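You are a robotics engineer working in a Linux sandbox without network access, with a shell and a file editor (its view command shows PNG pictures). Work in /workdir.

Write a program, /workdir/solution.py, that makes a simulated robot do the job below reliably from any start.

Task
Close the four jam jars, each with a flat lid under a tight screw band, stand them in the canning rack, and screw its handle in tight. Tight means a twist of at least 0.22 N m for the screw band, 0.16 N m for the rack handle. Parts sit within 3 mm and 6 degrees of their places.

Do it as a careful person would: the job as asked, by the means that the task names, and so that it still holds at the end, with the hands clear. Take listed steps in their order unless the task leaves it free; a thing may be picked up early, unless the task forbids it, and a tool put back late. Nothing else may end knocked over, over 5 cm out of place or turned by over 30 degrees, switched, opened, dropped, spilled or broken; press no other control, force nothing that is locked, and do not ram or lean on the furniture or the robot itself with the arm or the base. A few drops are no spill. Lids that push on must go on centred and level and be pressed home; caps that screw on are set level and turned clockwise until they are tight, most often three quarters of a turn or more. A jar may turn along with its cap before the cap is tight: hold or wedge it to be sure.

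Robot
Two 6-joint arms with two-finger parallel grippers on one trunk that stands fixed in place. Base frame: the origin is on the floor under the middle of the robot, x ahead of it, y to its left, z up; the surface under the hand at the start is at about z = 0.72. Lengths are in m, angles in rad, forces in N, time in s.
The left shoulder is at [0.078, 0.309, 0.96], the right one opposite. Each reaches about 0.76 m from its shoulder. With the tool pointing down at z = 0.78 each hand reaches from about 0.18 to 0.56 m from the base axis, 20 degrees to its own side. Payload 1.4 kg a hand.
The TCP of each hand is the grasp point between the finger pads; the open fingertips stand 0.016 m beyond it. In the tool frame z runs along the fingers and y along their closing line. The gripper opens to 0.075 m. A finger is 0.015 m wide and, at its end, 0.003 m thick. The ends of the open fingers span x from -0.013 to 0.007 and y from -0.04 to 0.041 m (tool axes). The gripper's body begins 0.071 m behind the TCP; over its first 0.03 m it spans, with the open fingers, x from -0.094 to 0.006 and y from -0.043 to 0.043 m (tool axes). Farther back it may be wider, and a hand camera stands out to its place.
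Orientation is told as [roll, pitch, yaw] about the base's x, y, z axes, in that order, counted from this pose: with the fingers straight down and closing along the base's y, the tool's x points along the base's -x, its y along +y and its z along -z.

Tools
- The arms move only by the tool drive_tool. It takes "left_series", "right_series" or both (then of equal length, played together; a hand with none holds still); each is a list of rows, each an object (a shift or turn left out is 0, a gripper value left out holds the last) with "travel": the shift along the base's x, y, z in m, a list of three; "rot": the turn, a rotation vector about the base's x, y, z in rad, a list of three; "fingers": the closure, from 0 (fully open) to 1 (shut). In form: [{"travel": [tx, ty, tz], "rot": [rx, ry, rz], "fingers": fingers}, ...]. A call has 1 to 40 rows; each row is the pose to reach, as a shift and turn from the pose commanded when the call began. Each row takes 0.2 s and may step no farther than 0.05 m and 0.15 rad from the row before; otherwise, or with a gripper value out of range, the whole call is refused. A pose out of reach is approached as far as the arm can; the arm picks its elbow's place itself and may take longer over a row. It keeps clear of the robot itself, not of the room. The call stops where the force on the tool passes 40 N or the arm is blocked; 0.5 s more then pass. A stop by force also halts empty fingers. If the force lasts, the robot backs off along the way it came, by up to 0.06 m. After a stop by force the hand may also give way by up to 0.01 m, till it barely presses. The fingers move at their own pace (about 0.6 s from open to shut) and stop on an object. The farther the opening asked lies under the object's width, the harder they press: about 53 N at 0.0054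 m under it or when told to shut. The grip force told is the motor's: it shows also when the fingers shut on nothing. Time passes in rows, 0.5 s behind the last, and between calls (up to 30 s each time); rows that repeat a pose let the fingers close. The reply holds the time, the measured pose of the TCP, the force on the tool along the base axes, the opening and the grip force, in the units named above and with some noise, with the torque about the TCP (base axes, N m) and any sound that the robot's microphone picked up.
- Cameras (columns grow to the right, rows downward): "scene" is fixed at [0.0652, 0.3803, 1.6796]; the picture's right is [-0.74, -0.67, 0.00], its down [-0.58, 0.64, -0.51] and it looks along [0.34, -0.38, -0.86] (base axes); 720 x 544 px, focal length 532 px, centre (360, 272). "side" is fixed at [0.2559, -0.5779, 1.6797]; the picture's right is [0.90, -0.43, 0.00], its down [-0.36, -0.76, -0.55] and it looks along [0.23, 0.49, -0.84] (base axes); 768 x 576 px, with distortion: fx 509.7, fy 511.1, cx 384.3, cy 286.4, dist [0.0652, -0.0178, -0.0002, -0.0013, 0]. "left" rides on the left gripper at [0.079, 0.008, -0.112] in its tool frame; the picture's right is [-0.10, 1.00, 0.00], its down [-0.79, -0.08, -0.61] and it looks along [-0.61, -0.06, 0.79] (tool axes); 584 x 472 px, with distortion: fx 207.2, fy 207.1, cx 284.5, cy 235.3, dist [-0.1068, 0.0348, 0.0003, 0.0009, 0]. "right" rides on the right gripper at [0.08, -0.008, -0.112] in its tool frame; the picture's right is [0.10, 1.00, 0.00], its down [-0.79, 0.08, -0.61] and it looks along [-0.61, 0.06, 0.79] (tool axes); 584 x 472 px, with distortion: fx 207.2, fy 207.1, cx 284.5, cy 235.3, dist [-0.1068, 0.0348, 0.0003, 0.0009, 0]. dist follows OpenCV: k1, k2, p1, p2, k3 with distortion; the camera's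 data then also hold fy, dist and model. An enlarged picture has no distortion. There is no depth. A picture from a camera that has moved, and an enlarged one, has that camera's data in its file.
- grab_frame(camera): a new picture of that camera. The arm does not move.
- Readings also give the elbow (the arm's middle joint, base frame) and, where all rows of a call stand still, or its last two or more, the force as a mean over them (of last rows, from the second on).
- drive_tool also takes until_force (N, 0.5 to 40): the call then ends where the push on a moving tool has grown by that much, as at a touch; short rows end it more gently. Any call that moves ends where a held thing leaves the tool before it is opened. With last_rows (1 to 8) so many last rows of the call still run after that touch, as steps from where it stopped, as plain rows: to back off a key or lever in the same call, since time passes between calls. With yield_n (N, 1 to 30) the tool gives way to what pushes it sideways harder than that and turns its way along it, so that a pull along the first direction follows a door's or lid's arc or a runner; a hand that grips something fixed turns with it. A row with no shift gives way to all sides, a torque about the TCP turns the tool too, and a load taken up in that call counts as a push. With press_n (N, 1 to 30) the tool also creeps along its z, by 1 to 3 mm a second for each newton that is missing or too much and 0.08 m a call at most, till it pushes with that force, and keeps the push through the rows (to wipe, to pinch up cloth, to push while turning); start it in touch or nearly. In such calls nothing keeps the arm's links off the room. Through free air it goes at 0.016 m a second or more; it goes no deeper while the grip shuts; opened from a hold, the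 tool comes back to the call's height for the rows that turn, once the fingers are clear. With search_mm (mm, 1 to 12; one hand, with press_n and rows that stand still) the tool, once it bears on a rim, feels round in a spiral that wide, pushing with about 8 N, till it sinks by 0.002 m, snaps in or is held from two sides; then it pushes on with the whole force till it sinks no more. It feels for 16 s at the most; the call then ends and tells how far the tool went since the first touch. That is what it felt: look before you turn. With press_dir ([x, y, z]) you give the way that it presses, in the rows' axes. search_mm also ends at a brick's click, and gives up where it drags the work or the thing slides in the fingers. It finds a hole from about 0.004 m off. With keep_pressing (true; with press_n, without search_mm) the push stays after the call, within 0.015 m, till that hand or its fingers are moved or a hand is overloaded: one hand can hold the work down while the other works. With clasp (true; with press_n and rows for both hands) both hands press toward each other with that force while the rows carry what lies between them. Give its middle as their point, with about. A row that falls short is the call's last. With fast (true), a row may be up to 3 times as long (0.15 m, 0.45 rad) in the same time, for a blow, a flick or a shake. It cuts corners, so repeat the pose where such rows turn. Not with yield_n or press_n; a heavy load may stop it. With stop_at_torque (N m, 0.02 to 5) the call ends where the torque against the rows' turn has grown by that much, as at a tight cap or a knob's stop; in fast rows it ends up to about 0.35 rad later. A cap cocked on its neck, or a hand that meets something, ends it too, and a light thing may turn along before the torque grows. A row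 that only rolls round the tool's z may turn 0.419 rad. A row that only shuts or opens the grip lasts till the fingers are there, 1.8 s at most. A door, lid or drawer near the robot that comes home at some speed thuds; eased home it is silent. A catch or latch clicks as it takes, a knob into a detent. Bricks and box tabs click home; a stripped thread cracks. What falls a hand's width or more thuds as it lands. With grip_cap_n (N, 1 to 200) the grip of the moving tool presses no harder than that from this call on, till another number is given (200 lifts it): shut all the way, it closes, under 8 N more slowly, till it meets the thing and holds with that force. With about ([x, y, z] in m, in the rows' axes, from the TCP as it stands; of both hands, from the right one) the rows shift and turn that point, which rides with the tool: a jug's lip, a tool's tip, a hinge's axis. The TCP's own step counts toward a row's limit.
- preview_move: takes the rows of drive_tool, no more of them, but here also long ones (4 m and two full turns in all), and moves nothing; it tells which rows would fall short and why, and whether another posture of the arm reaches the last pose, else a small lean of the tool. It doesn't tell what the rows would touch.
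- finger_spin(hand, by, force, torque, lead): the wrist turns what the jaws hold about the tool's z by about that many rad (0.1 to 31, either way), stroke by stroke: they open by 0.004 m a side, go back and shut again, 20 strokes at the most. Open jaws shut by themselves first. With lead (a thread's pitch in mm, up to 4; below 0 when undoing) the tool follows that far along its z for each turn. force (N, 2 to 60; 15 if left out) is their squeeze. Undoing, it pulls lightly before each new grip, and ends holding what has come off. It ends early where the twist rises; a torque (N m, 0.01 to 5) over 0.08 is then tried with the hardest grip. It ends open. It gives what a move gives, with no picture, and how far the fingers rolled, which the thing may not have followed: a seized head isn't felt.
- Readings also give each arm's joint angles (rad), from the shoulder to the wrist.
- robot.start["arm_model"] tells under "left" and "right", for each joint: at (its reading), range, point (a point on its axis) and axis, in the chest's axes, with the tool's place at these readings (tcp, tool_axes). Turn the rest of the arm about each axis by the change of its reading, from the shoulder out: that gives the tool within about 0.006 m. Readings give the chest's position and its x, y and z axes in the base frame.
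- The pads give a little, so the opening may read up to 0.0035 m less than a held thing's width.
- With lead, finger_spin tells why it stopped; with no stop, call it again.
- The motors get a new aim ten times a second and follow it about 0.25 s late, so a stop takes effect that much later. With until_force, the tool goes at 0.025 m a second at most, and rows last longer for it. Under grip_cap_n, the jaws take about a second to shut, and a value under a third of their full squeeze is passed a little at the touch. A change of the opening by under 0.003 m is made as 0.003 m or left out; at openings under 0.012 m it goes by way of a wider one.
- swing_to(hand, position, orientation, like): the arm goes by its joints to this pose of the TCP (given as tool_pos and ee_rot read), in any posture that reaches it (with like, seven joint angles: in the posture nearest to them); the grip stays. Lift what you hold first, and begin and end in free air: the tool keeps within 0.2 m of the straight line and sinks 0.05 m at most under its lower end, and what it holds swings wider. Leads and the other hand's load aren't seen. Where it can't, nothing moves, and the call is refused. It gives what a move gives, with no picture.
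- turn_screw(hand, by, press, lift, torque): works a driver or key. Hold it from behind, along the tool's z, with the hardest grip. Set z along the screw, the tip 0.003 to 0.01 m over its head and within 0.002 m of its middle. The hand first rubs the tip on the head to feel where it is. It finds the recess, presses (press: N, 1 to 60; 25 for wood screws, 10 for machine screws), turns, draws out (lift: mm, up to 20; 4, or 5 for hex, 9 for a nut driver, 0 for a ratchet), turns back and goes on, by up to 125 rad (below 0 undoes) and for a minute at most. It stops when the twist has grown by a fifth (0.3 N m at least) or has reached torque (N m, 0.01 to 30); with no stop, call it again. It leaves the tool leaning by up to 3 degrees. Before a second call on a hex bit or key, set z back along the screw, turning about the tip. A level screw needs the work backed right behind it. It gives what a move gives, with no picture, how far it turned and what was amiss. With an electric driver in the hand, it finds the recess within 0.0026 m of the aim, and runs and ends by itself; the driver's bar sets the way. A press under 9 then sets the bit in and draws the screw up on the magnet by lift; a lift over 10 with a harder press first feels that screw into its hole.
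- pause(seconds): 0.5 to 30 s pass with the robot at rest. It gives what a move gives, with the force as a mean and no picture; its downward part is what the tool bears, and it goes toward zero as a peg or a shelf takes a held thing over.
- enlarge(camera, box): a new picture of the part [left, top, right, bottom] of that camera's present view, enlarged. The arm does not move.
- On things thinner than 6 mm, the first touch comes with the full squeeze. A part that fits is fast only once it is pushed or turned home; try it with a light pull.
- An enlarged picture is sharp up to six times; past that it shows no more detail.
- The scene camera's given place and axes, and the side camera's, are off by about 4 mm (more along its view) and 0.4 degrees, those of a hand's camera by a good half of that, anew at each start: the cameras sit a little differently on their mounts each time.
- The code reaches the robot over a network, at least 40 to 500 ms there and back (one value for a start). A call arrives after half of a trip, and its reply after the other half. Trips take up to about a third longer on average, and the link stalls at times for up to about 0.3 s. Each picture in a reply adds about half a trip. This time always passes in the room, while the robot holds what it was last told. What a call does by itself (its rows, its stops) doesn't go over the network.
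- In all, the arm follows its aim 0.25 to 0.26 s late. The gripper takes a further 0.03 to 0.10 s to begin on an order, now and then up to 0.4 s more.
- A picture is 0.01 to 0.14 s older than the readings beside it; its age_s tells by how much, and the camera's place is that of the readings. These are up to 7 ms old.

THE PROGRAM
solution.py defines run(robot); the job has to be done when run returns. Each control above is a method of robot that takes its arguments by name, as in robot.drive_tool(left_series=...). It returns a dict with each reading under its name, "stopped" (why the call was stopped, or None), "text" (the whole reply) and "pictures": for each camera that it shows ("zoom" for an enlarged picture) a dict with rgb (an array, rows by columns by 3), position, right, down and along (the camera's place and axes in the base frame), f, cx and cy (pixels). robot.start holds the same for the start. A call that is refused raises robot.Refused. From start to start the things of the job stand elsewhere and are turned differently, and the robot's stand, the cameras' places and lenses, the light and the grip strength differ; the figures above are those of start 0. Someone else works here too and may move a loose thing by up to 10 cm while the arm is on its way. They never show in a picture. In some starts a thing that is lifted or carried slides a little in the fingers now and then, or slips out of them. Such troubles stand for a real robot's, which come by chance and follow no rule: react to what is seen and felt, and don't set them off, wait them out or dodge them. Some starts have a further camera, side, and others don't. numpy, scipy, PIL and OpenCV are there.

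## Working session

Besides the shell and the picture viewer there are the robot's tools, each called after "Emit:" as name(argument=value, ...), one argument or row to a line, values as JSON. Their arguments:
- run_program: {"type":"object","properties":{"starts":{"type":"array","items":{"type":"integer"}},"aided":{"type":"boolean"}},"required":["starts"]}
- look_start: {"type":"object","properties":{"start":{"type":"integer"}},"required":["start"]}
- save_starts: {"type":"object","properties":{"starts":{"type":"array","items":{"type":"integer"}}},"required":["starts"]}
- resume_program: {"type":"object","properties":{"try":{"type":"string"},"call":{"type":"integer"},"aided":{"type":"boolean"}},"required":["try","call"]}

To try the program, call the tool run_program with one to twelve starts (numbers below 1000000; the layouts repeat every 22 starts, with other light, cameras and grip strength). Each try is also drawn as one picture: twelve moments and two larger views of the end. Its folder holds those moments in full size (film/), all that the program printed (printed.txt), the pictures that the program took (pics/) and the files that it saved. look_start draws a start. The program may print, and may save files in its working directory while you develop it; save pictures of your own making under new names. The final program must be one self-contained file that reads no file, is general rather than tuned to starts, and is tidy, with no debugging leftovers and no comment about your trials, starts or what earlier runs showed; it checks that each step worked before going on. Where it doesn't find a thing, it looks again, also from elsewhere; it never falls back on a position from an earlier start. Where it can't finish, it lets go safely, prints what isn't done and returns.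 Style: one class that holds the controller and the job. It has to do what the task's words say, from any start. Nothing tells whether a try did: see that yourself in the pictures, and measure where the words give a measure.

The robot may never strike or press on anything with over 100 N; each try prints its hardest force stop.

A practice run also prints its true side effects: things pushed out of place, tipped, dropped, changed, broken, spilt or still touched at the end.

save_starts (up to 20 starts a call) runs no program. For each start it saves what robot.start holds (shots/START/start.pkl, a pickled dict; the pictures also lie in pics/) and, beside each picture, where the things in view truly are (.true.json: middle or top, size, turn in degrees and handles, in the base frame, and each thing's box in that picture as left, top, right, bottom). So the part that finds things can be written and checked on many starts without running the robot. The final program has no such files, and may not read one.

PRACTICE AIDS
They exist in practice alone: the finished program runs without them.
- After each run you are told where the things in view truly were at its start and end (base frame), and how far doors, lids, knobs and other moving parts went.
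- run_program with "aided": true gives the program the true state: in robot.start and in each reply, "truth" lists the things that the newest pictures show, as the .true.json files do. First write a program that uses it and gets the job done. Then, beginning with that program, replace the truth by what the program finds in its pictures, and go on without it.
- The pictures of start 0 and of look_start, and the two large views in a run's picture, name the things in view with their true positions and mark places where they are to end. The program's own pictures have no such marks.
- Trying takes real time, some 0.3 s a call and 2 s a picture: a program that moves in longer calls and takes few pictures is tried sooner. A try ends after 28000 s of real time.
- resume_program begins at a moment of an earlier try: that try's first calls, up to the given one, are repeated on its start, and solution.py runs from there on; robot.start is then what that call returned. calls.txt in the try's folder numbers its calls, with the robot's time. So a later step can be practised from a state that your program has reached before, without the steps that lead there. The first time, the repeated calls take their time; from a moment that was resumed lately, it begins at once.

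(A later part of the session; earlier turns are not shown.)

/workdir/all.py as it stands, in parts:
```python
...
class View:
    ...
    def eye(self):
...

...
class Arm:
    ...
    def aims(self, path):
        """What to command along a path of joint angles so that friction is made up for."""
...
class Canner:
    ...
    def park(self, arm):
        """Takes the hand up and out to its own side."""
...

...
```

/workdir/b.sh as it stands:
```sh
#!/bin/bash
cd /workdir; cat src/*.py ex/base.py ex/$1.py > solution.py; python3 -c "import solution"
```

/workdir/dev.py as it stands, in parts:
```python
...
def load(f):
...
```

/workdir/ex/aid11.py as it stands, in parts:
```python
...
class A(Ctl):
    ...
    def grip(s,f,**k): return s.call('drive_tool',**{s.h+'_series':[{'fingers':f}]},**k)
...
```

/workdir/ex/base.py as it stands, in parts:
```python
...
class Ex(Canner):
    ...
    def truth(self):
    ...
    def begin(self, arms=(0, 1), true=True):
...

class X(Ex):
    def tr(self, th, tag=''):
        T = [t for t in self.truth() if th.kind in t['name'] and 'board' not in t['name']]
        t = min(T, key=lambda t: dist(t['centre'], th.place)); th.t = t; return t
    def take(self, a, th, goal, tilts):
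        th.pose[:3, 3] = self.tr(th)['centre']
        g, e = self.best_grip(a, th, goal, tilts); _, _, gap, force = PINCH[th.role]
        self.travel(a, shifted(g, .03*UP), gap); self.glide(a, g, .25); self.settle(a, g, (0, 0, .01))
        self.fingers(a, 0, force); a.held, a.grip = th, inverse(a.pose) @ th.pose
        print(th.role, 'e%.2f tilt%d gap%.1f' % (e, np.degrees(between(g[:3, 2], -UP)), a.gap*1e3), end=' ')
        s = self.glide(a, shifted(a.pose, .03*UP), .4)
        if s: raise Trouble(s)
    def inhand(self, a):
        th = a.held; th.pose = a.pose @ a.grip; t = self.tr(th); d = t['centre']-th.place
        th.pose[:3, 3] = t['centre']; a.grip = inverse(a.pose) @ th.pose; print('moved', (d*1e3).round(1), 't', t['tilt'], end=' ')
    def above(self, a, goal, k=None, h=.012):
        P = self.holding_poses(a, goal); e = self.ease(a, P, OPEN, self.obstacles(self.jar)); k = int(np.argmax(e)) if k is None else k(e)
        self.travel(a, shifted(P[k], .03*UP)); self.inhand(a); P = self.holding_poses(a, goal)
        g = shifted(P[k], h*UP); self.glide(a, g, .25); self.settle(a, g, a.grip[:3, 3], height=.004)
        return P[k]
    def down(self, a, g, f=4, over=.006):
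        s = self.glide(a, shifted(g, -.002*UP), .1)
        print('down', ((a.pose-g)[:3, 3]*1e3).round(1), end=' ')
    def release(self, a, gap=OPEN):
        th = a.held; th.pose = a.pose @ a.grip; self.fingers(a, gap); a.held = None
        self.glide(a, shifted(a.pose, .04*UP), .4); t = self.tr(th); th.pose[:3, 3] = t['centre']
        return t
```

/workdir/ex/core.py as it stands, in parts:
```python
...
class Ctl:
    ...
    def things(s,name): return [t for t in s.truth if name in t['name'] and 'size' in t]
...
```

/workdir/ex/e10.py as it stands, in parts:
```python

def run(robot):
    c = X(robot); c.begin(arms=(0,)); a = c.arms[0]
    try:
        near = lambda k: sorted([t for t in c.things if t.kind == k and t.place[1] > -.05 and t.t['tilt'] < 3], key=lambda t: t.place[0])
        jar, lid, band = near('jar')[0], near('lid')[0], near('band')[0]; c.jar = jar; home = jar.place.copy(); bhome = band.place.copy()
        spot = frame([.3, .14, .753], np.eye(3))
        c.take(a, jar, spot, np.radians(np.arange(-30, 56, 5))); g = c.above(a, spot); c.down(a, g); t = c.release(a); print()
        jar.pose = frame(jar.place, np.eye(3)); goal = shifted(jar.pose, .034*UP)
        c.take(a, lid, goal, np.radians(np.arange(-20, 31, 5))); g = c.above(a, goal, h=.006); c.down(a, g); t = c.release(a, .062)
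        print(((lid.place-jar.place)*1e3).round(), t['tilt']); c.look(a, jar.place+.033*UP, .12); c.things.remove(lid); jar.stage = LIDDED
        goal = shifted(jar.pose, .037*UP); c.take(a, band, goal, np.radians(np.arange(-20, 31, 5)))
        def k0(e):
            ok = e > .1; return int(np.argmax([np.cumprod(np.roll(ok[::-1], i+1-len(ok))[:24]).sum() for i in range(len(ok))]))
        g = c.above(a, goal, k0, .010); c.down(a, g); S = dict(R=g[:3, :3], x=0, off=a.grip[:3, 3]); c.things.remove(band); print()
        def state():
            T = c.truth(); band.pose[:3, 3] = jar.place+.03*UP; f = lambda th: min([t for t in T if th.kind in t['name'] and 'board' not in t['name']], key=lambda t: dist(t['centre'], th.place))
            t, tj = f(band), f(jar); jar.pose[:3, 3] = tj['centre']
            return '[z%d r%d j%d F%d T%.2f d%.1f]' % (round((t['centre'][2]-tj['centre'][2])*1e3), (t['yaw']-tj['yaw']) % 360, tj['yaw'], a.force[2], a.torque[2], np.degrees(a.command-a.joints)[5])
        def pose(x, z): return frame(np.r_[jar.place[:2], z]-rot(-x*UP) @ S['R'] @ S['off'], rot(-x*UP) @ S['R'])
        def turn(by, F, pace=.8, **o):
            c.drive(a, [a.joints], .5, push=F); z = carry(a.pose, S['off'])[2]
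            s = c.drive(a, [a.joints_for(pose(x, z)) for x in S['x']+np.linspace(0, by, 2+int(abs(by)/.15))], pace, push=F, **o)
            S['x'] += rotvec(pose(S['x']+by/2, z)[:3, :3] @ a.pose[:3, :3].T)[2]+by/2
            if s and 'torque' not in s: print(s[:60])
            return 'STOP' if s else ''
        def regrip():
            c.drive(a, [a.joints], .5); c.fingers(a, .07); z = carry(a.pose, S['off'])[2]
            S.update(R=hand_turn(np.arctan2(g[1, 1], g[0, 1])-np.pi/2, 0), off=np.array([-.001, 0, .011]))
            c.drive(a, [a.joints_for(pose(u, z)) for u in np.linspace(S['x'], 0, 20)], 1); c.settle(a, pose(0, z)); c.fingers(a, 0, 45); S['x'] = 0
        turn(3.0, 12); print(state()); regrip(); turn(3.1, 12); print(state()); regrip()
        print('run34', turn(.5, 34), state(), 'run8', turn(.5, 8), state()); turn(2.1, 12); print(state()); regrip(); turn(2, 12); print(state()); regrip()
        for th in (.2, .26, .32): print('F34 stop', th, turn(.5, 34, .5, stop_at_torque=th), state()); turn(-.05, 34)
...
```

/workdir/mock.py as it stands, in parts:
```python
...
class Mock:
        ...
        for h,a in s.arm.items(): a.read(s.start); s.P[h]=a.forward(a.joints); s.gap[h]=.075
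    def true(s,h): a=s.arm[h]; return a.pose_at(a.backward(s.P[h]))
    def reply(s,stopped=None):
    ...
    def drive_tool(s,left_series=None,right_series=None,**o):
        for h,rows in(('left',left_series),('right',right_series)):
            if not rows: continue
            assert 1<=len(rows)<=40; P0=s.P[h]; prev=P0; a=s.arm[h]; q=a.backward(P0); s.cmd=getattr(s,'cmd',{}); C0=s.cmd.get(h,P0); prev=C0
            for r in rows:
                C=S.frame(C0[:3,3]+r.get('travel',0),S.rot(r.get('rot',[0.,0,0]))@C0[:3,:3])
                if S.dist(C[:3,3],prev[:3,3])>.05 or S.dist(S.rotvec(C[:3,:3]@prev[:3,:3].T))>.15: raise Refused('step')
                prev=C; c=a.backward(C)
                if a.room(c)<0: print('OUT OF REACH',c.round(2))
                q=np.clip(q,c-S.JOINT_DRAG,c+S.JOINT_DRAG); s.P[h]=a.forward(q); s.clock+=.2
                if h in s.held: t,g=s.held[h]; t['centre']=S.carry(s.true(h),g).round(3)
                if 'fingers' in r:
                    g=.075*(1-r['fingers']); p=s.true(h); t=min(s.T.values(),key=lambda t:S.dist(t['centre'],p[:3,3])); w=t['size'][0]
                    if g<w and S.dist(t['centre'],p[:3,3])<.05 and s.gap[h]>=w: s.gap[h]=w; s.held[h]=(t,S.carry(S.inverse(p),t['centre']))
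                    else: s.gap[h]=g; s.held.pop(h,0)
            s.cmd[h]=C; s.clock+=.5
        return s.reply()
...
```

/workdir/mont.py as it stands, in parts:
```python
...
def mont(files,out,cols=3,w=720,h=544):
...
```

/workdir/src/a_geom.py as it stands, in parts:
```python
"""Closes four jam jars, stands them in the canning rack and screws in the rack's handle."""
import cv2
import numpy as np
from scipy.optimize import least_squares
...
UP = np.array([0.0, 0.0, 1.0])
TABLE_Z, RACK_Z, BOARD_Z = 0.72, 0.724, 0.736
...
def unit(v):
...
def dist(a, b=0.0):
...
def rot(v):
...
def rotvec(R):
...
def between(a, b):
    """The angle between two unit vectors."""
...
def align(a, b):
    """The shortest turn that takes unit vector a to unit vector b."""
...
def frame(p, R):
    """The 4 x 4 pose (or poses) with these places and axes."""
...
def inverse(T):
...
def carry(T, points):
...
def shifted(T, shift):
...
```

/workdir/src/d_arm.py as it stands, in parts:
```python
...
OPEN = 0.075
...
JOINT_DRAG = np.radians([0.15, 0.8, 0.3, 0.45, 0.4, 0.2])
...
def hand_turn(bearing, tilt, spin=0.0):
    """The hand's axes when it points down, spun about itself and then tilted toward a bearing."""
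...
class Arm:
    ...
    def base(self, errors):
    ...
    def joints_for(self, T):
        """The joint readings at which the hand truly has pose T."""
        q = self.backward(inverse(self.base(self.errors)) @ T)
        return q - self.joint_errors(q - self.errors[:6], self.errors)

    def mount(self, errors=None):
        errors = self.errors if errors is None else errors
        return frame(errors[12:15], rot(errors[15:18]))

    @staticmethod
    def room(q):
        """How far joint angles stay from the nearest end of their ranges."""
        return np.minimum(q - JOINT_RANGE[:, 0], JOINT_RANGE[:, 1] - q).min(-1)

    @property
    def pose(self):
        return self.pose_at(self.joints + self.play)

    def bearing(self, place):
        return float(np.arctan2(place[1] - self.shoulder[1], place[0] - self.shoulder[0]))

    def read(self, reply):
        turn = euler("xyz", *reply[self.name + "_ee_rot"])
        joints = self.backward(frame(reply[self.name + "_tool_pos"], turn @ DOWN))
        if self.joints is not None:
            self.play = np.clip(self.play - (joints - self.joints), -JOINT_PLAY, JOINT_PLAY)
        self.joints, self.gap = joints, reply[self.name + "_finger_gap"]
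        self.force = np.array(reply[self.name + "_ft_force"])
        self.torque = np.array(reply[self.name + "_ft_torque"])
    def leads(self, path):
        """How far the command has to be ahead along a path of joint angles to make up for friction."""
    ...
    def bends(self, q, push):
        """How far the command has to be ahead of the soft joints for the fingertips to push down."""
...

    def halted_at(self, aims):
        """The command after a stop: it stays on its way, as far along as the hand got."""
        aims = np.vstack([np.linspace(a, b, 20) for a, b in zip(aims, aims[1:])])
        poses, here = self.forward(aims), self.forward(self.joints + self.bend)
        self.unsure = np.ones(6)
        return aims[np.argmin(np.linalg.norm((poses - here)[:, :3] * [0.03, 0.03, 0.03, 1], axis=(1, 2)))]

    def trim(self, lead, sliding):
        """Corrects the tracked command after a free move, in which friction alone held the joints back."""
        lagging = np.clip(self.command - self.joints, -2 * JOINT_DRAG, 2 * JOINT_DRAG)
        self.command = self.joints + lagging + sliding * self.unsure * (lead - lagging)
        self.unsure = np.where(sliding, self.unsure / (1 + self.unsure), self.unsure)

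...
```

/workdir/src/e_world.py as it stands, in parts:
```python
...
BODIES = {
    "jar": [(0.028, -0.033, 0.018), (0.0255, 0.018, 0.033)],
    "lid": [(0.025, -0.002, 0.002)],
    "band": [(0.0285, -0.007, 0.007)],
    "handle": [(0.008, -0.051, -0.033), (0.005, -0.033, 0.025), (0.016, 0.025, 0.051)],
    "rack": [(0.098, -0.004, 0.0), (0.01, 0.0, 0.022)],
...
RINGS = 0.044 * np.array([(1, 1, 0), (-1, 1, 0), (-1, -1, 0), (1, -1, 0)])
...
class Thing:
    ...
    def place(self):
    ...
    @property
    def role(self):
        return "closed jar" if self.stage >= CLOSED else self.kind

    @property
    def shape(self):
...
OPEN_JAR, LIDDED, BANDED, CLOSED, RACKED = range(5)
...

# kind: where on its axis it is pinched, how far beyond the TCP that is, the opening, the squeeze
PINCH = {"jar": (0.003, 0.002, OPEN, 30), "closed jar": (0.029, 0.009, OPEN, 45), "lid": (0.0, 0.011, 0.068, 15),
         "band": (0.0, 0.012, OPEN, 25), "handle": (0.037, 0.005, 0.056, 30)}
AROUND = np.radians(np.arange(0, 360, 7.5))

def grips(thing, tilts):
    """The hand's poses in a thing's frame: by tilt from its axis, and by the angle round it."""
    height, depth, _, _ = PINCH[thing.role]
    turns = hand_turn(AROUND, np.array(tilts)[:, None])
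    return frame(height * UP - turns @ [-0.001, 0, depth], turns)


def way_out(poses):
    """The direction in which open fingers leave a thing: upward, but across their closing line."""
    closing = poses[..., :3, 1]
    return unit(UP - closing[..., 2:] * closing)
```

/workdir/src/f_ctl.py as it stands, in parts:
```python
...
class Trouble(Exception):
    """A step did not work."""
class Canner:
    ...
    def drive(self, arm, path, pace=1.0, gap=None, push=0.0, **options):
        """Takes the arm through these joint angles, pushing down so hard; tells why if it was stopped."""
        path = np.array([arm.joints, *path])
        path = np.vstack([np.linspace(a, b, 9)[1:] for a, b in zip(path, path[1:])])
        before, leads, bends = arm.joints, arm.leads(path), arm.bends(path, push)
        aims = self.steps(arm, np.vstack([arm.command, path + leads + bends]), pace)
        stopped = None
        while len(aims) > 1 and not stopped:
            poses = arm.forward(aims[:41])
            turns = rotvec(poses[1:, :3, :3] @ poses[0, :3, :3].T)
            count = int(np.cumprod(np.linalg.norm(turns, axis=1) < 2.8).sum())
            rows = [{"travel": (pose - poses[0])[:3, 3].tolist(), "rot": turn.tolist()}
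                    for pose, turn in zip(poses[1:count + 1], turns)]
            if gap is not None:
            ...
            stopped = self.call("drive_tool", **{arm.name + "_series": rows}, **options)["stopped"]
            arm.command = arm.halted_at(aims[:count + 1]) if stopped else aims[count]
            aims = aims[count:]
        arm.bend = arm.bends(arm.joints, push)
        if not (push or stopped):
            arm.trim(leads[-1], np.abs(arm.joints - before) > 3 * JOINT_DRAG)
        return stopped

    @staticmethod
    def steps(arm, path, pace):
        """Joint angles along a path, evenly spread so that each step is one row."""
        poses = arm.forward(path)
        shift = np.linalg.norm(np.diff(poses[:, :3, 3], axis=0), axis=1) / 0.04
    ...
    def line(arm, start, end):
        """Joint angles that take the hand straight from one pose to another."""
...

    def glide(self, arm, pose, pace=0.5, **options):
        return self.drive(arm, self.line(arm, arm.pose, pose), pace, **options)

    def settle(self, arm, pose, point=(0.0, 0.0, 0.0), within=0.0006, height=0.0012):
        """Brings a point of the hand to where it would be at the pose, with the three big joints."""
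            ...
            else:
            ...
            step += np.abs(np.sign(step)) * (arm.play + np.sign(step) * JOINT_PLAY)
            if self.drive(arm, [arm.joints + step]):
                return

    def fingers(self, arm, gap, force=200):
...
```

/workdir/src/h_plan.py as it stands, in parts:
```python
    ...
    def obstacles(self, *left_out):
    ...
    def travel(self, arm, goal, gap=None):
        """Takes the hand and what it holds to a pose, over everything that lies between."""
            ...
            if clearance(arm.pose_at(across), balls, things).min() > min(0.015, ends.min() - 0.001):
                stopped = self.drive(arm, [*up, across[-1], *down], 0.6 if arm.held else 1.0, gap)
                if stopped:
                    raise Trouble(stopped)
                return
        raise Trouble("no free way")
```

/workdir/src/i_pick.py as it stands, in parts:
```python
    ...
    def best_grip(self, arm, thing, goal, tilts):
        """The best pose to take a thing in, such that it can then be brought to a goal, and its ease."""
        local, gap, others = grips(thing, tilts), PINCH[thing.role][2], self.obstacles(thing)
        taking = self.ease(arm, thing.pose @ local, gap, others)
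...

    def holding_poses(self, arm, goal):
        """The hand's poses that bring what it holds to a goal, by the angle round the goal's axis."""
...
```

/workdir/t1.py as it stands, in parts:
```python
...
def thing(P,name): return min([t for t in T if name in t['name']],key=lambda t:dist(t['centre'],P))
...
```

Emit:
run_program(
  starts=[22,7],
  aided=true,
)

```text
start 22: the program ran to its end; ended at 474 s after 267 calls; force stops 0; side effects: none; picture: runs/014_start22/film.png
truly, at the start (base frame, m): canning rack middle [0.492, -0.06, 0.737], turned -177.0 degrees; strawberry jam jar middle [0.679, 0.146, 0.769], turned -15.0 degrees; flat lid middle [0.555, 0.155, 0.747], turned -89.0 degrees; strawberry jam jar middle [0.576, 0.321, 0.769], turned -4.0 degrees; flat lid middle [0.554, 0.235, 0.747], turned -89.0 degrees; strawberry jam jar middle [0.634, -0.426, 0.769], turned -111.0 degrees; flat lid middle [0.577, -0.314, 0.747], turned -106.0 degrees; strawberry jam jar middle [0.475, -0.223, 0.769], turned -42.0 degrees; flat lid middle [0.554, -0.391, 0.747], turned -106.0 degrees; screw band middle [0.459, 0.136, 0.743], turned -18.0 degrees; screw band middle [0.432, 0.314, 0.743], turned 22.0 degrees; screw band middle [0.442, -0.467, 0.743], turned -46.0 degrees; screw band middle [0.432, -0.308, 0.741], turned -45.0 degrees; rack handle middle [0.602, -0.472, 0.749], turned 75.0 degrees; jam jar board middle [0.56, -0.388, 0.733], turned -106.0 degrees; jam jar board middle [0.559, 0.23, 0.732], turned -89.0 degrees
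truly, at the end (base frame, m): canning rack middle [0.49, -0.061, 0.737], turned -176.0 degrees; strawberry jam jar middle [0.679, 0.146, 0.769], turned -15.0 degrees; flat lid middle [0.555, 0.155, 0.747], turned -89.0 degrees; strawberry jam jar middle [0.384, 0.191, 0.748], turned 27.0 degrees; flat lid middle [0.369, 0.221, 0.748], turned -153.0 degrees; strawberry jam jar middle [0.634, -0.426, 0.769], turned -111.0 degrees; flat lid middle [0.577, -0.314, 0.747], turned -106.0 degrees; strawberry jam jar middle [0.475, -0.223, 0.769], turned -42.0 degrees; flat lid middle [0.554, -0.391, 0.747], turned -106.0 degrees; screw band middle [0.462, 0.13, 0.743], turned -19.0 degrees; screw band middle [0.37, 0.218, 0.748], turned 27.0 degrees; screw band middle [0.442, -0.467, 0.743], turned -46.0 degrees; screw band middle [0.432, -0.308, 0.741], turned -45.0 degrees; rack handle middle [0.602, -0.472, 0.749], turned 75.0 degrees; jam jar board middle [0.559, 0.23, 0.732], turned -89.0 degrees; leaflet middle [0.853, -0.06, 0.853], turned -90.0 degrees
rack err [6.  3.7 0. ] 0.6 left True 8 1.3 
jar e1.06 tilt14 gap0.0 moved [220.2 185.5 -18.6] t 0 down [126.3 100.4  13.9] 
lid e0.92 tilt0 gap48.8 moved [-5.3 -0.6 -0.3] t 1 down [ 0.3 -0.3  1.2] [ 0.  0. 33.] 0
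band e1.06 tilt10 gap55.4 moved [-0.9  2.3 -0. ] t 1 down [-0.  -0.4  1. ] 
[z34 r272 j-2 F11 T0.05 d-0.5]
[z32 r99 j-4 F10 T0.04 d-0.7]
run34  [z31 r74 j-4 F28 T0.06 d-0.8] run8  [z31 r47 j-5 F7 T0.06 d-0.8]
[z30 r349 j-64 F9 T0.13 d-1.2]
[z30 r348 j-165 F14 T0.10 d-1.7]
stopped in row 5 (left hand): the arm was blocked (hand on s
F34 stop 0.2 STOP [z30 r348 j-167 F4 T-0.04 d3.8]
F34 stop 0.26  [z30 r348 j161 F5 T0.03 d3.3]
F34 stop 0.32  [z30 r348 j129 F4 T-0.02 d3.6]
F37  [z30 r349 j101 F0 T0.03 d-0.4]
undo 10  [z30 r349 j101 F-3 T-0.02 d21.9]
undo 18  [z30 r349 j118 F-2 T-0.04 d0.2]
undo 26  [z30 r348 j136 F-2 T-0.01 d0.1]
undo 34  [z22 r352 j7 F1 T-0.04 d0.7]
closed jar e1.06 tilt0 gap0.0 moved [ -99.4 -142.9  -70.9] t 89 down [-12.7  -3.5  -1.2] board [z1 r307 j23 F0 T0.00 d0.4] [-100. -146.  -21.]
8  [z1 r307 j23 F0 T0.00 d-0.1]
25  [z1 r307 j23 F0 T0.01 d-0.3]
closed jar e1.07 tilt15 gap0.0 moved [  29.5 -207.8  -37.3] t 0 down [-0.1  0.5 -2.2] rack [z-26 r23 j-42 F0 T-0.01 d0.4] [  29. -205.   12.]
8  [z-28 r357 j-42 F0 T0.02 d-0.5]
stopped in row 8 (left hand): the arm was blocked (hand on s
25 STOP [z-28 r357 j-42 F5 T-0.03 d0.7]
[]

start 7: the program ran to its end; ended at 392 s after 227 calls; force stops 0; side effects: none; picture: runs/014_start7/film.png
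truly, at the start (base frame, m): canning rack middle [0.453, -0.067, 0.737], turned -154.0 degrees; strawberry jam jar middle [0.631, 0.117, 0.769], turned 19.0 degrees; flat lid middle [0.558, 0.155, 0.747], turned -90.0 degrees; strawberry jam jar middle [0.652, 0.295, 0.769], turned 98.0 degrees; flat lid middle [0.558, 0.235, 0.747], turned -90.0 degrees; strawberry jam jar middle [0.659, -0.457, 0.769], turned -21.0 degrees; flat lid middle [0.558, -0.275, 0.747], turned -90.0 degrees; strawberry jam jar middle [0.671, -0.36, 0.769], turned 11.0 degrees; flat lid middle [0.558, -0.355, 0.747], turned -90.0 degrees; screw band middle [0.42, 0.113, 0.738], turned -8.0 degrees; screw band middle [0.572, 0.321, 0.743], turned -82.0 degrees; screw band middle [0.475, -0.275, 0.743], turned -90.0 degrees; screw band middle [0.452, -0.455, 0.743], turned 151.0 degrees; rack handle middle [0.589, -0.494, 0.74], turned -48.0 degrees; jam jar board middle [0.563, 0.23, 0.732], turned -90.0 degrees; jam jar board middle [0.563, -0.35, 0.733], turned -90.0 degrees
truly, at the end (base frame, m): canning rack middle [0.455, -0.075, 0.737], turned -154.0 degrees; strawberry jam jar middle [0.416, -0.079, 0.787], turned -26.0 degrees; flat lid middle [0.418, -0.081, 0.82], turned -1.0 degrees; strawberry jam jar middle [0.652, 0.295, 0.769], turned 98.0 degrees; flat lid middle [0.558, 0.235, 0.747], turned -90.0 degrees; strawberry jam jar middle [0.659, -0.457, 0.769], turned -21.0 degrees; flat lid middle [0.558, -0.275, 0.747], turned -90.0 degrees; strawberry jam jar middle [0.671, -0.36, 0.769], turned 11.0 degrees; flat lid middle [0.558, -0.355, 0.747], turned -90.0 degrees; screw band middle [0.401, 0.13, 0.736], turned -9.0 degrees; screw band middle [0.417, -0.081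, 0.817], turned -62.0 degrees; screw band middle [0.475, -0.275, 0.743], turned -90.0 degrees; screw band middle [0.452, -0.455, 0.743], turned 151.0 degrees; rack handle middle [0.589, -0.494, 0.74], turned -48.0 degrees; jam jar board middle [0.563, -0.35, 0.733], turned -90.0 degrees; jam jar board middle [0.563, 0.23, 0.732], turned -90.0 degrees
rack err [ 1.3 -1.5  0. ] -0.0 left True 8 1.2 
jar e1.06 tilt35 gap54.8 moved [-0.9  0.   0.8] t 1 down [ 1.1 -0.1  0.6] 
lid e0.95 tilt15 gap49.0 moved [ 1.9 -0.3  1.3] t 1 down [ 1.3 -1.2  5.6] [-1.  2. 33.] 0
band e1.07 tilt15 gap55.4 moved [-0.1  2.2  1.1] t 0 down [ 0.4 -0.1 -0.7] 
[z34 r253 j-65 F13 T0.01 d-0.8]
[z32 r79 j-68 F10 T0.06 d-0.7]
run34  [z31 r51 j-68 F32 T0.08 d-0.9] run8  [z31 r25 j-70 F10 T0.01 d-0.9]
[z30 r327 j-130 F11 T0.05 d-1.0]
[z30 r326 j118 F13 T0.05 d-1.5]
F34 stop 0.2 STOP [z30 r326 j121 F2 T-0.01 d-0.4]
F34 stop 0.26 STOP [z30 r326 j101 F1 T-0.02 d6.5]
F34 stop 0.32  [z30 r326 j68 F1 T0.05 d6.5]
F37  [z29 r326 j42 F6 T0.00 d6.0]
undo 10  [z30 r326 j55 F-2 T-0.02 d6.8]
undo 18  [z30 r327 j68 F-3 T-0.01 d6.7]
undo 26  [z30 r326 j82 F1 T-0.05 d6.3]
undo 34  [z30 r326 j94 F13 T-0.07 d7.4]
closed jar e1.06 tilt19 gap55.7 moved [ 1.6  3.2 -1.5] t 1 down [-2.4  0.1  0.1] board [z30 r326 j109 F0 T0.02 d-0.2] [-4.  1.  0.]
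8  [z30 r326 j96 F7 T0.08 d-1.0]
25  [z30 r324 j86 F22 T0.25 d-2.2]
closed jar e1.06 tilt20 gap55.7 moved [-0.2  1.3  0.9] t 1 down [ 10.3 -12.9  27.4] rack [z30 r324 j-3 F9 T-0.07 d0.1] [ 12. -13.  30.]
8  [z30 r324 j-16 F13 T0.07 d-1.0]
25  [z30 r324 j-29 F15 T0.11 d-0.9]
[]
```

```bash
cd /workdir
python3 - <<'E'
import pickle,numpy as np
np.set_printoptions(precision=1,suppress=True,linewidth=190)
for r in('014_start7','014_start22'):
    L=pickle.load(open(f'runs/{r}/state.pkl','rb'))['log']
    ks=[k for k,e in enumerate(L) if e[2]]
    print(r,len(L))
    show=sorted({j for k in ks[:2] for j in range(k-2,k+3)})
    for k in show:
        q,P,F,T,g,C=L[k][4][0]
        extra=[l for l in L[k][3].split('\n') if not l.startswith(('left_','right','chest','clock','left joints'))]
        print(k,list(L[k][1].items())[:1],'q',np.degrees(q)[[0,1,2,3,5]],P[:3,3]*1e3,F,T[2],' '.join(extra)[:260])
    print([(k,L[k][2][:70]) for k in ks])
E
```

```text
014_start7 172
98 [('grip_cap_n', 45)] q [ 23.7  12.4 139.9  27.2  95.9] [274.6 164.6 787.2] [ 0.7 -0.2 -0.8] -0.02 
99 [] q [ 23.9  13.2 140.2  27.5  96. ] [270.4 167.8 783.6] [ 0.5 -1.3 24.8] 0.02 
100 [('stop_at_torque', 0.2)] q [ 23.4  13.4 139.7  27.2  95.5] [272.1 161.2 785.7] [ 0.1 -0.1  2.4] -0.01 stopped in row 3 (left hand): the torque grew by the amount asked; the commanded pose is now the measured one
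101 [] q [ 23.5  13.3 139.8  27.1  95.6] [272.1 161.2 785.5] [-0.4 -0.9  3.6] 0.0 
102 [] q [ 26.1  12.3 140.6  27.1 100.6] [269.6 158.7 785.6] [1.2 1.4 6.5] -0.02 
103 [] q [ 26.1  12.3 140.6  27.1 100.6] [269.6 158.7 785.6] [1.9 0.8 5.6] -0.03 
104 [('stop_at_torque', 0.26)] q [ 23.8  18.1 132.7  30.8  76. ] [279.9 159.7 786.4] [ 0.  -0.6  1.6] -0.02 stopped in row 9 (left hand): the torque grew by the amount asked; the commanded pose is now the measured one
105 [] q [ 22.5  20.1 129.2  30.8  71.1] [298.6 158.8 787.9] [-1.8 -0.5 -0.4] 0.02 
106 [] q [ 23.   18.3 131.8  29.8  74.2] [290.7 160.  787.8] [ 1.7 -0.7  0.3] -0.01 
[(100, 'stopped in row 3 (left hand): the torque grew by the amount asked; the'), (104, 'stopped in row 9 (left hand): the torque grew by the amount asked; the'), (167, 'stopped in row 7 (left hand): the arm was blocked; the commanded pose ')]
014_start22 183
114 [('grip_cap_n', 45)] q [-6.  45.7 75.2 58.5 58.8] [493.3 313.4 827.8] [-1.1  1.   2.8] 0.03 
115 [] q [-6.  48.  76.3 59.1 58.7] [478.8 318.3 808.6] [ 0.  1. 30.] 0.03 
116 [('stop_at_torque', 0.2)] q [-6.4 47.3 75.3 61.1 54.9] [476.2 314.3 819.1] [ 2.  -0.3  4.7] -0.04 stops so far: 1 stopped in row 5 (left hand): the arm was blocked (hand on something outside); the commanded pose is now the measured one
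117 [] q [-6.4 47.7 74.4 61.4 52.7] [477.6 315.6 820.2] [-3.4  0.4  2.1] 0.02 stops so far: 1
118 [] q [-6.  45.9 77.2 59.2 54.4] [476.3 316.5 820.3] [2.9 2.  4. ] -0.02 stops so far: 1
133 [] q [10.9 50.2 57.9 75.7 -0.1] [466.  216.5 874.7] [ 0.3 -0.2 -1.7] 0.01 stops so far: 1
134 [] q [13.8 42.  77.9 61.9 19.9] [436.1 196.8 847.1] [ 1.3 -1.2 -2.9] -0.01 stops so far: 1
135 [] q [13.8 41.5 85.8 56.5 20.2] [416.2 202.9 820.1] [-1.3  0.3  0.7] 0.0 stops so far: 1 stopped in row 5 (left hand): the held thing left the tool; the commanded pose is now the measured one
136 [] q [15.8 37.3 97.7 49.9 38.3] [384.1 194.  802.2] [1.  1.2 1.7] -0.04 stops so far: 1
137 [] q [ 15.9  33.1 103.8  48.5  38.8] [362.2 197.2 806.8] [ 2.2 -0.4  0. ] -0.06 stops so far: 1
[(116, 'stopped in row 5 (left hand): the arm was blocked (hand on something o'), (135, 'stopped in row 5 (left hand): the held thing left the tool; the comman'), (179, 'stopped in row 8 (left hand): the arm was blocked (hand on something o')]
```

```bash
cd /workdir && python3 - <<'E'
from vis import *
D=pickle.load(open('v007.pkl','rb')); best=[]
for r,(L,T) in D.items():
    for tag,f,h,P,tool in L:
        v=load(f); C=np.array([.853,-.06,.853]); l=carry(inverse(P),C)
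        if l[2]<.1: continue
        u=v['f']*l[:2]/l[2]+[v['cx'],v['cy']]; H,W=v['rgb'].shape[:2]
        if .2*W<u[0]<.8*W and .15*H<u[1]<.8*H and P[0,3]<.6: best.append((v['f']/l[2],f))
best.sort(reverse=True); print(best[:4])
mont([b[1]+'.png' for b in best[:2]],'v/m.png',2,800,620)
E
```

```text
[(np.float64(655.8894571198667), 'runs/007_start17/pics/032_zoom'), (np.float64(643.6319770578374), 'runs/007_start17/pics/074_zoom'), (np.float64(641.0749914406695), 'runs/007_start12/pics/063_zoom'), (np.float64(578.5986009458189), 'runs/007_start52/pics/034_zoom')]
```

View /workdir/v/m.png

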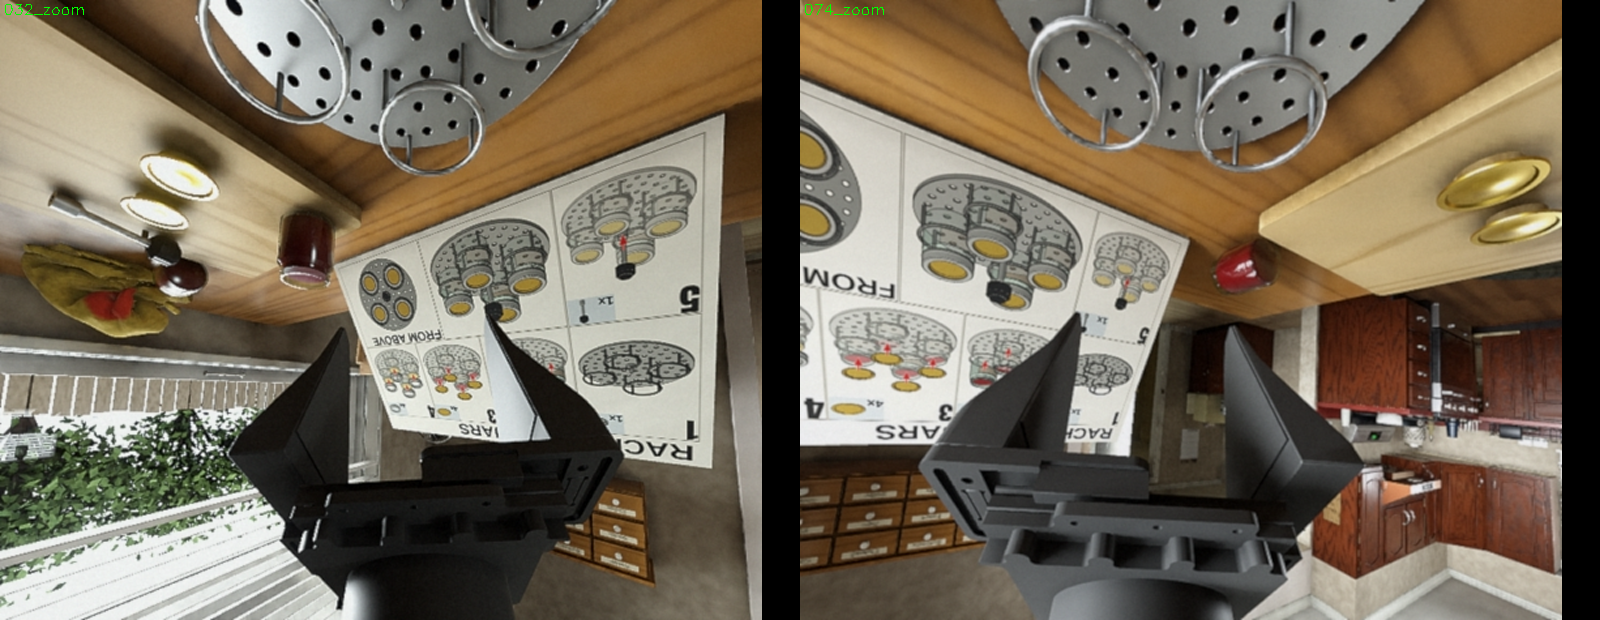

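```bash
cd /workdir && df -h . | tail -1
python3 - <<'E'
s=open('src/f_ctl.py').read()
a=s.index("            arm.command = arm.halted_at"); b=s.index("    @staticmethod\n    def steps")
s=s[:a]+'''            aims = aims[count:]
        if stopped:
            arm.command, arm.bend, arm.unsure = arm.joints, np.zeros(6), np.full(6, 0.5)
            return stopped
        arm.command, arm.bend = aims[-1], bends[-1]
        if not push:
            arm.trim(leads[-1], np.abs(arm.joints - before) > 3 * JOINT_DRAG)
        return None

'''+s[b:]
s=s.replace('''    def glide(self, arm, pose, pace=0.5, **options):
        return self.drive(arm, self.line(arm, arm.pose, pose), pace, **options)
''','''    def move(self, arm, path, pace=1.0, **options):
        stopped = self.drive(arm, path, pace, **options)
        if stopped:
            raise Trouble(stopped)

    def glide(self, arm, pose, pace=0.4, **options):
        self.move(arm, self.line(arm, arm.pose, pose), pace, **options)
''').replace('''            if self.drive(arm, [arm.joints + step]):
                return
''','''            self.move(arm, [arm.joints + step])
''')
open('src/f_ctl.py','w').write(s)
s=open('src/d_arm.py').read()
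a=s.index("    def halted_at"); b=s.index("    def trim")
s=s[:a]+s[b:]
open('src/d_arm.py','w').write(s)
s=open('src/h_plan.py').read()
s=s.replace('''                stopped = self.drive(arm, [*up, across[-1], *down], 0.6 if arm.held else 1.0, gap)
                if stopped:
                    raise Trouble(stopped)
                return
''','''                return self.move(arm, [*up, across[-1], *down], 0.6 if arm.held else 1.0, gap=gap)
''')
open('src/h_plan.py','w').write(s)
s=open('src/e_world.py').read()
s=s.replace('''# kind: where on its axis it is pinched, how far beyond the TCP that is, the opening, the squeeze
PINCH = {"jar": (0.003, 0.002, OPEN, 30), "closed jar": (0.029, 0.009, OPEN, 45), "lid": (0.0, 0.011, 0.068, 15),
         "band": (0.0, 0.012, OPEN, 25), "handle": (0.037, 0.005, 0.056, 30)}
''','''# where on its axis a thing is pinched, how far beyond the TCP that is, its width, the opening, the squeeze
Pinch = namedtuple("Pinch", "height depth width gap force")
PINCH = {"jar": Pinch(0.003, 0.002, 0.055, OPEN, 40), "closed jar": Pinch(0.03, 0.009, 0.0555, OPEN, 200),
         "lid": Pinch(0.0, 0.012, 0.049, 0.068, 15), "band": Pinch(0.0, 0.012, 0.0555, OPEN, 30),
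         "handle": Pinch(0.037, 0.005, 0.031, 0.056, 40)}
''').replace('''    height, depth, _, _ = PINCH[thing.role]
    turns = hand_turn(AROUND, np.array(tilts)[:, None])
    return frame(height * UP - turns @ [-0.001, 0, depth], turns)
''','''    turns = hand_turn(AROUND, np.array(tilts)[:, None])
    return frame(thing.pinch.height * UP - turns @ [-0.001, 0, thing.pinch.depth], turns)


def centred(grip):
    """A thing's pose in the hand once the fingers have closed on it."""
    axis = grip[:3, 2]
    return frame(grip[:3, 3] * [1, 0, 1], align(axis, unit(axis * [1, 0, 1])) @ grip[:3, :3])


def spun(pose, angles):
    """A pose, turned about its own axis."""
    return pose @ frame(np.zeros(3), rot(np.asarray(angles)[..., None] * UP))
''').replace('''    def role(self):
        return "closed jar" if self.stage >= CLOSED else self.kind
''','''    def pinch(self):
        return PINCH["closed jar" if self.stage >= BANDED else self.kind]
''')
open('src/e_world.py','w').write(s)
s=open('src/a_geom.py').read()
s=s.replace('"""\nimport cv2','"""\nfrom collections import namedtuple\n\nimport cv2')
open('src/a_geom.py','w').write(s)
s=open('src/i_pick.py').read()
s=s.replace("PINCH[thing.role][2]","thing.pinch.gap")
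s=s[:s.index("    def holding_poses")]+'''    def take(self, arm, thing, goal, tilts):
        """Picks a thing up such that it can be brought to the goal."""
        for _ in range(4):
            pose, ease = self.best_grip(arm, thing, goal, tilts)
            if ease <= 0:
                raise Trouble(f"the {thing.kind} is out of reach")
            expected = thing.pose
            self.travel(arm, shifted(pose, 0.035 * way_out(pose)), thing.pinch.gap)
            self.sight(thing, arm)
            if dist(thing.place, expected[:3, 3]) < 0.008 and between(thing.axis, expected[:3, 2]) < 0.12:
                return self.grasp(arm, thing, thing.pose @ inverse(expected) @ pose)
        raise Trouble(f"the {thing.kind} doesn't stay in its place")

    def grasp(self, arm, thing, pose):
        self.glide(arm, pose, 0.25)
        self.settle(arm, pose, (0, 0, thing.pinch.depth), within=0.0015)
        self.fingers(arm, 0, thing.pinch.force)
        if abs(arm.gap - thing.pinch.width) > 0.004:
            raise Trouble(f"the fingers missed the {thing.kind}")
        arm.held, arm.grip = thing, centred(inverse(arm.pose) @ thing.pose)

    def holding_poses(self, arm, goal):
        """The hand's poses that bring what it holds to a goal, by the angle round the goal's axis."""
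        return spun(goal, AROUND) @ inverse(arm.grip)

    def bring(self, arm, goal, rise, target=None, stroke=0):
        """Holds what is in the hand so far over a goal, which lies on the target if one is given.

        Of the ways to do so, it takes one that leaves room for a clockwise stroke of so many steps.
        """
        others = self.obstacles(target)
        ease = self.ease(arm, self.holding_poses(arm, goal), arm.held.pinch.gap, others)
        ahead = np.minimum.accumulate([np.roll(ease, k) for k in range(stroke + 1)])
        best = int(np.argmax(np.sum((ahead > 0) * (1 + ahead), 0)))
        if ease[best] <= 0:
            raise Trouble(f"no room to put the {arm.held.kind}")
        goal = spun(goal, AROUND[best])
        self.travel(arm, shifted(goal, (rise + 0.022) * UP) @ inverse(arm.grip))
        self.check_grip(arm)
        if target:
            before = target.pose
            self.sight(target, arm)
            if dist(target.place, before[:3, 3]) > 0.01:
                raise Trouble(f"the {target.kind} has moved")
            goal = target.pose @ inverse(before) @ goal
        pose = shifted(goal, rise * UP) @ inverse(arm.grip)
        self.glide(arm, pose, 0.2)
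        self.settle(arm, pose, carry(arm.grip, arm.held.foot), height=0.003)
        return goal

    def lower(self, arm, goal, push):
        """Lowers what the hand holds onto a goal with a light push; tells how far short it stays."""
        self.glide(arm, goal @ inverse(arm.grip), 0.1, push=push)
        return (arm.pose @ arm.grip)[2, 3] - goal[2, 3]

    def relax(self, arm):
        if arm.bend.any():
            self.move(arm, [arm.joints], 0.5)

    def release(self, arm, gap=None):
        """Opens the fingers and takes the hand up and away."""
        self.relax(arm)
        if arm.held:
            arm.held.pose = arm.pose @ arm.grip
            gap = gap or arm.held.pinch.gap
        arm.held = None
        self.fingers(arm, gap or OPEN)
        self.glide(arm, shifted(arm.pose, 0.035 * way_out(arm.pose)))

    # ---- screwing

    def twist(self, arm, seat, by, push, **options):
        """Turns what the hand holds clockwise about an upright axis; gives the angle and if it stopped."""
        self.move(arm, [arm.joints], 0.5, push=push)
        start = arm.pose @ arm.grip
        start = frame(np.r_[seat[:2], start[2, 3]], align(start[:3, 2], UP) @ start[:3, :3])
        angles = np.linspace(0, -by, 2 + int(abs(by) / 0.1))
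        path = arm.joints_for(spun(start, angles) @ inverse(arm.grip))
        path = path[np.cumprod(arm.room(path) > 0.05) > 0]
        stopped = self.drive(arm, path, 0.8, push=push, **options)
        if stopped and "torque grew" not in stopped:
            raise Trouble(stopped)
        gone = rotvec(start[:3, :3] @ (arm.pose @ arm.grip)[:3, :3].T @ rot(-by / 2 * UP))[2] + by / 2
        return gone, bool(stopped)

    def regrip(self, arm, thing, tilts):
        """Takes an upright thing anew, turned back as far as the arm allows; gives the stroke that is free."""
        self.relax(arm)
        self.fingers(arm, thing.pinch.gap)
        arm.held, poses = None, thing.pose @ grips(thing, tilts)
        ease = self.ease(arm, poses, thing.pinch.gap, self.obstacles(thing))
        ahead = np.minimum.accumulate([np.roll(ease, k, 1) for k in range(25)])
        strokes = np.sum(ahead > 0, 0) - 1
        merit = np.where(strokes > 0, strokes + 0.1 * ahead.clip(0).sum(0) - 12 * np.abs(tilts)[:, None], -99)
        best = np.unravel_index(np.argmax(merit), merit.shape)
        if strokes[best] <= 0:
            raise Trouble(f"no room to turn the {thing.kind}")
        self.glide(arm, shifted(arm.pose, 0.02 * UP))
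        self.travel(arm, shifted(poses[best], 0.022 * UP))
        self.sight(thing, arm)
        self.grasp(arm, thing, thing.pose @ grips(thing, tilts)[best])
        return strokes[best] * AROUND[1]
'''
open('src/i_pick.py','w').write(s)
s=open('src/e_world.py').read()
s=s.replace('''    @property
    def shape(self):''','''    @property
    def foot(self):
        """The middle of its lower end, in its own frame."""
        return BODIES[self.kind][0][1] * UP

    @property
    def shape(self):''')
open('src/e_world.py','w').write(s)
s=open('ex/base.py').read()
s=s[:s.index("\nclass X(Ex)")]+'''
class X(Ex):
    """Hooks by truth; the pictures that vision would use are recorded."""
    data = []; zooms = 0; T = None
    def look(self, source, place, size, bare=False):
        v = super().look(source, place, size, bare)
        if v is not None: v.index = self.zooms; self.zooms += 1
        return v
    def tr(self, th, kind=None, place=None):
        k = kind or th.kind; k = 'canning' if k == 'rack' else k
        return min([t for t in self.T if k in t['name'] and 'board' not in t['name']], key=lambda t: dist(t['centre'], th.place if place is None else place))
    def record(self, tag, th, arm, size=.12):
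        self.T = self.truth(); t = self.tr(th); v = self.look(arm, th.place, size)
        if v: self.data.append(dict(tag=tag, kind=th.kind, stage=th.stage, index=v.index, pose=v.pose, tool=arm.pose, gap=arm.gap, held=arm.held and (arm.held.kind, arm.grip), guess=th.pose, t=t, T=self.T))
        return t
    def sight(self, th, arm):
        t = self.record('sight', th, arm, .25 if th.kind == 'rack' else .12); p = np.array(t['centre'])
        if th.kind == 'rack':
            d = (np.radians(t['yaw'])-np.arctan2(th.pose[1, 0], th.pose[0, 0])+np.pi/4) % (np.pi/2)-np.pi/4
            th.pose = frame(np.r_[p[:2], RACK_Z], rot(d*UP) @ th.pose[:3, :3]); return
        R = th.pose[:3, :3]
        if t['tilt'] < 2: R = align(th.axis, UP) @ R
        elif th.kind == 'jar' and t['tilt'] > 80 and abs(th.axis[2]) > .3: raise Trouble('jar fell')
        th.pose = frame(p, R)
    def check_grip(self, arm):
        th = arm.held; th.pose = arm.pose @ arm.grip; t = self.record('held', th, arm); d = t['centre']-th.place
        if dist(d) > .003 or abs(np.degrees(between(th.axis, UP))-t['tilt']) > 3: print('(grip', th.kind, (d*1e3).round(), t['tilt'], ')', end=' ')
        if dist(d) > .02: raise Trouble('lost')
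        arm.grip = centred(inverse(arm.pose) @ frame(t['centre'], th.pose[:3, :3]))
    def save(self):
        super().save(); pickle.dump(self.data, open('data.pkl', 'wb'))
    def state(self, a, jar):
        self.T = self.truth(); tj = self.tr(jar); t = self.tr(jar, 'band', np.array(tj['centre'])+.03*UP); jar.pose[:3, 3] = tj['centre']
        return '[z%d r%d j%d F%d T%.2f d%.1f]' % (round((t['centre'][2]-tj['centre'][2])*1e3), (t['yaw']-tj['yaw']) % 360, tj['yaw'], a.force[2], a.torque[2], np.degrees(a.command-a.joints)[5])
    def close_one(self, a, spot):
        near = lambda k: sorted([t for t in self.things if t.kind == k and t.stage == 0 and a.side*t.place[1] > -.05 and t.t['tilt'] < 3], key=lambda t: t.place[0])
        jar, lid, band = near('jar')[0], near('lid')[0], near('band')[0]; small = np.radians(np.arange(-20, 31, 5))
        self.take(a, jar, spot, np.radians(np.arange(-30, 56, 5))); g = self.bring(a, spot, .005); self.lower(a, g, 2); self.release(a); self.sight(jar, a)
        goal = shifted(jar.pose, .034*UP); self.take(a, lid, goal, small); g = self.bring(a, goal, .006, jar); h = self.lower(a, g, 1); self.release(a, .062)
        t = self.record('lidded', lid, a); print('lid %.1f' % (h*1e3), ((t['centre']-jar.place)*1e3).round(), end=' '); self.things.remove(lid); jar.stage = LIDDED
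        goal = shifted(jar.pose, .036*UP); self.take(a, band, goal, small); g = self.bring(a, goal, .009, jar, 24); h = self.lower(a, g, 8); print('band %.1f' % (h*1e3), end=' ')
        self.twist(a, jar.place, 3.0, 10); self.things.remove(band); jar.stage = BANDED; print(self.state(a, jar), end=' ')
        for k in range(2): by = self.regrip(a, jar, small); self.twist(a, jar.place, by, 12); print(self.state(a, jar), end=' ')
        print(); return jar
'''
open('ex/base.py','w').write(s)
open('ex/e11.py','w').write('''
def run(robot):
    c = X(robot); c.begin(arms=(0,)); a = c.arms[0]; small = np.radians(np.arange(-20, 31, 5))
    try:
        jar = c.close_one(a, frame([.29, .17, .753], np.eye(3))); c.regrip(a, jar, small)
        def tw(tag, by, F, **o):
            try: r = c.twist(a, jar.place, by, F, **o); print(tag, F, 'STOP'*r[1], '%.2f' % r[0], c.state(a, jar))
            except Trouble as e: print(tag, F, str(e)[20:70], c.state(a, jar))
        tw('do', .6, 16)
        for F in (8, 14, 20, 26): tw('undo', -.25, F)
        tw('do', 1.2, 16); c.regrip(a, jar, small)
        for th in (.2, .25, .3): tw('stop%.2f' % th, .5, 32, stop_at_torque=th)
        for F in (14, 20, 26, 32): tw('undo', -.2, F)
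        tw('do', 1.0, 20); c.release(a); jar.stage = CLOSED
        ring = min(RINGS, key=lambda p: dist(carry(c.rack.pose, p), a.shoulder)); goal = c.rack.pose @ frame(ring+.033*UP, np.eye(3))
        c.take(a, jar, goal, small); g = c.bring(a, goal, .035, c.rack, 8); h = c.lower(a, g, 3); print('rack %.1f' % (h*1e3), c.state(a, jar), ((jar.place-g[:3, 3])*1e3).round())
        if h < .004:
            for F in (4, 16): tw('ring', .3, F)
        c.release(a); c.park(a)
        print([l for e in c.log for l in e[3].split('\\n') if 'sound' in l or 'heard' in l])
    except Trouble as e: print('TROUBLE', e)
    finally: c.save()
''')
s=open('mock.py').read()
s=s.replace("q=np.clip(q,c-S.JOINT_DRAG,c+S.JOINT_DRAG);","c=c-s.bend(h); q=np.clip(q,c-S.JOINT_DRAG,c+S.JOINT_DRAG);").replace("    def true(s,h)","""    def bend(s,h):
        f=sys._getframe(2)
        while f and 'bends' not in f.f_locals: f=f.f_back
        return f.f_locals['bends'][-1] if f else s.b.get(h,0)
    b={}
    def true(s,h)""").replace("s.cmd[h]=C;","s.b={**s.b,h:(lambda: s.bend(h))()}; s.cmd[h]=C;")
open('mock.py','w').write(s)
E
./b.sh e11; python3 mock.py 0 2>&1 | cut -c1-150 | tail -25
```

```text
/dev/vda        252G  2.8G   79G   4% /
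== mock 0
lid 0.2 [ 1.  1. 33.] band 0.8 [z37 r26 j-4 F0 T0.00 d-0.2] [z34 r26 j-4 F0 T0.00 d-0.2] TROUBLE the fingers missed the jar
calls 62 clock 110
```

```bash
cd /workdir && python3 - <<'E'
s=open('mock.py').read()
s=s.replace("if h in s.held: t,g=s.held[h]; t['centre']=S.carry(s.true(h),g).round(3)","for t,g in s.held.get(h,[]): t['centre']=S.carry(s.true(h),g).round(3)")
a=s.index("                    g=.075*(1-r"); b=s.index("                    else: s.gap")
s=s[:a]+'''                    g=.075*(1-r['fingers']); p=s.true(h); ts=[t for t in s.T.values() if t['size'][0]<.07 and S.dist(t['centre'],S.carry(p,[0,0,.008]))<.045]; w=max([t['size'][0] for t in ts]+[0])-.001
                    if g<w and s.gap[h]>=w: s.gap[h]=w; s.held[h]=[(t,S.carry(S.inverse(p),t['centre'])) for t in ts]
'''+s[b:]
open('mock.py','w').write(s)
E
python3 mock.py 0 2>&1 | cut -c1-150 | tail -8
```

```text
undo 26  -0.20 [z34 r26 j-4 F0 T0.00 d0.2]
undo 32  -0.20 [z34 r26 j-4 F0 T0.00 d0.2]
do 20  1.00 [z34 r26 j-4 F0 T0.00 d-0.2]
rack 0.5 [z34 r26 j-4 F0 T0.00 d0.2] [ 1. -1.  1.]
ring 4  0.30 [z34 r26 j-4 F0 T0.00 d-0.2]
ring 16  0.30 [z34 r26 j-4 F0 T0.00 d-0.2]
[]
calls 147 clock 230
```

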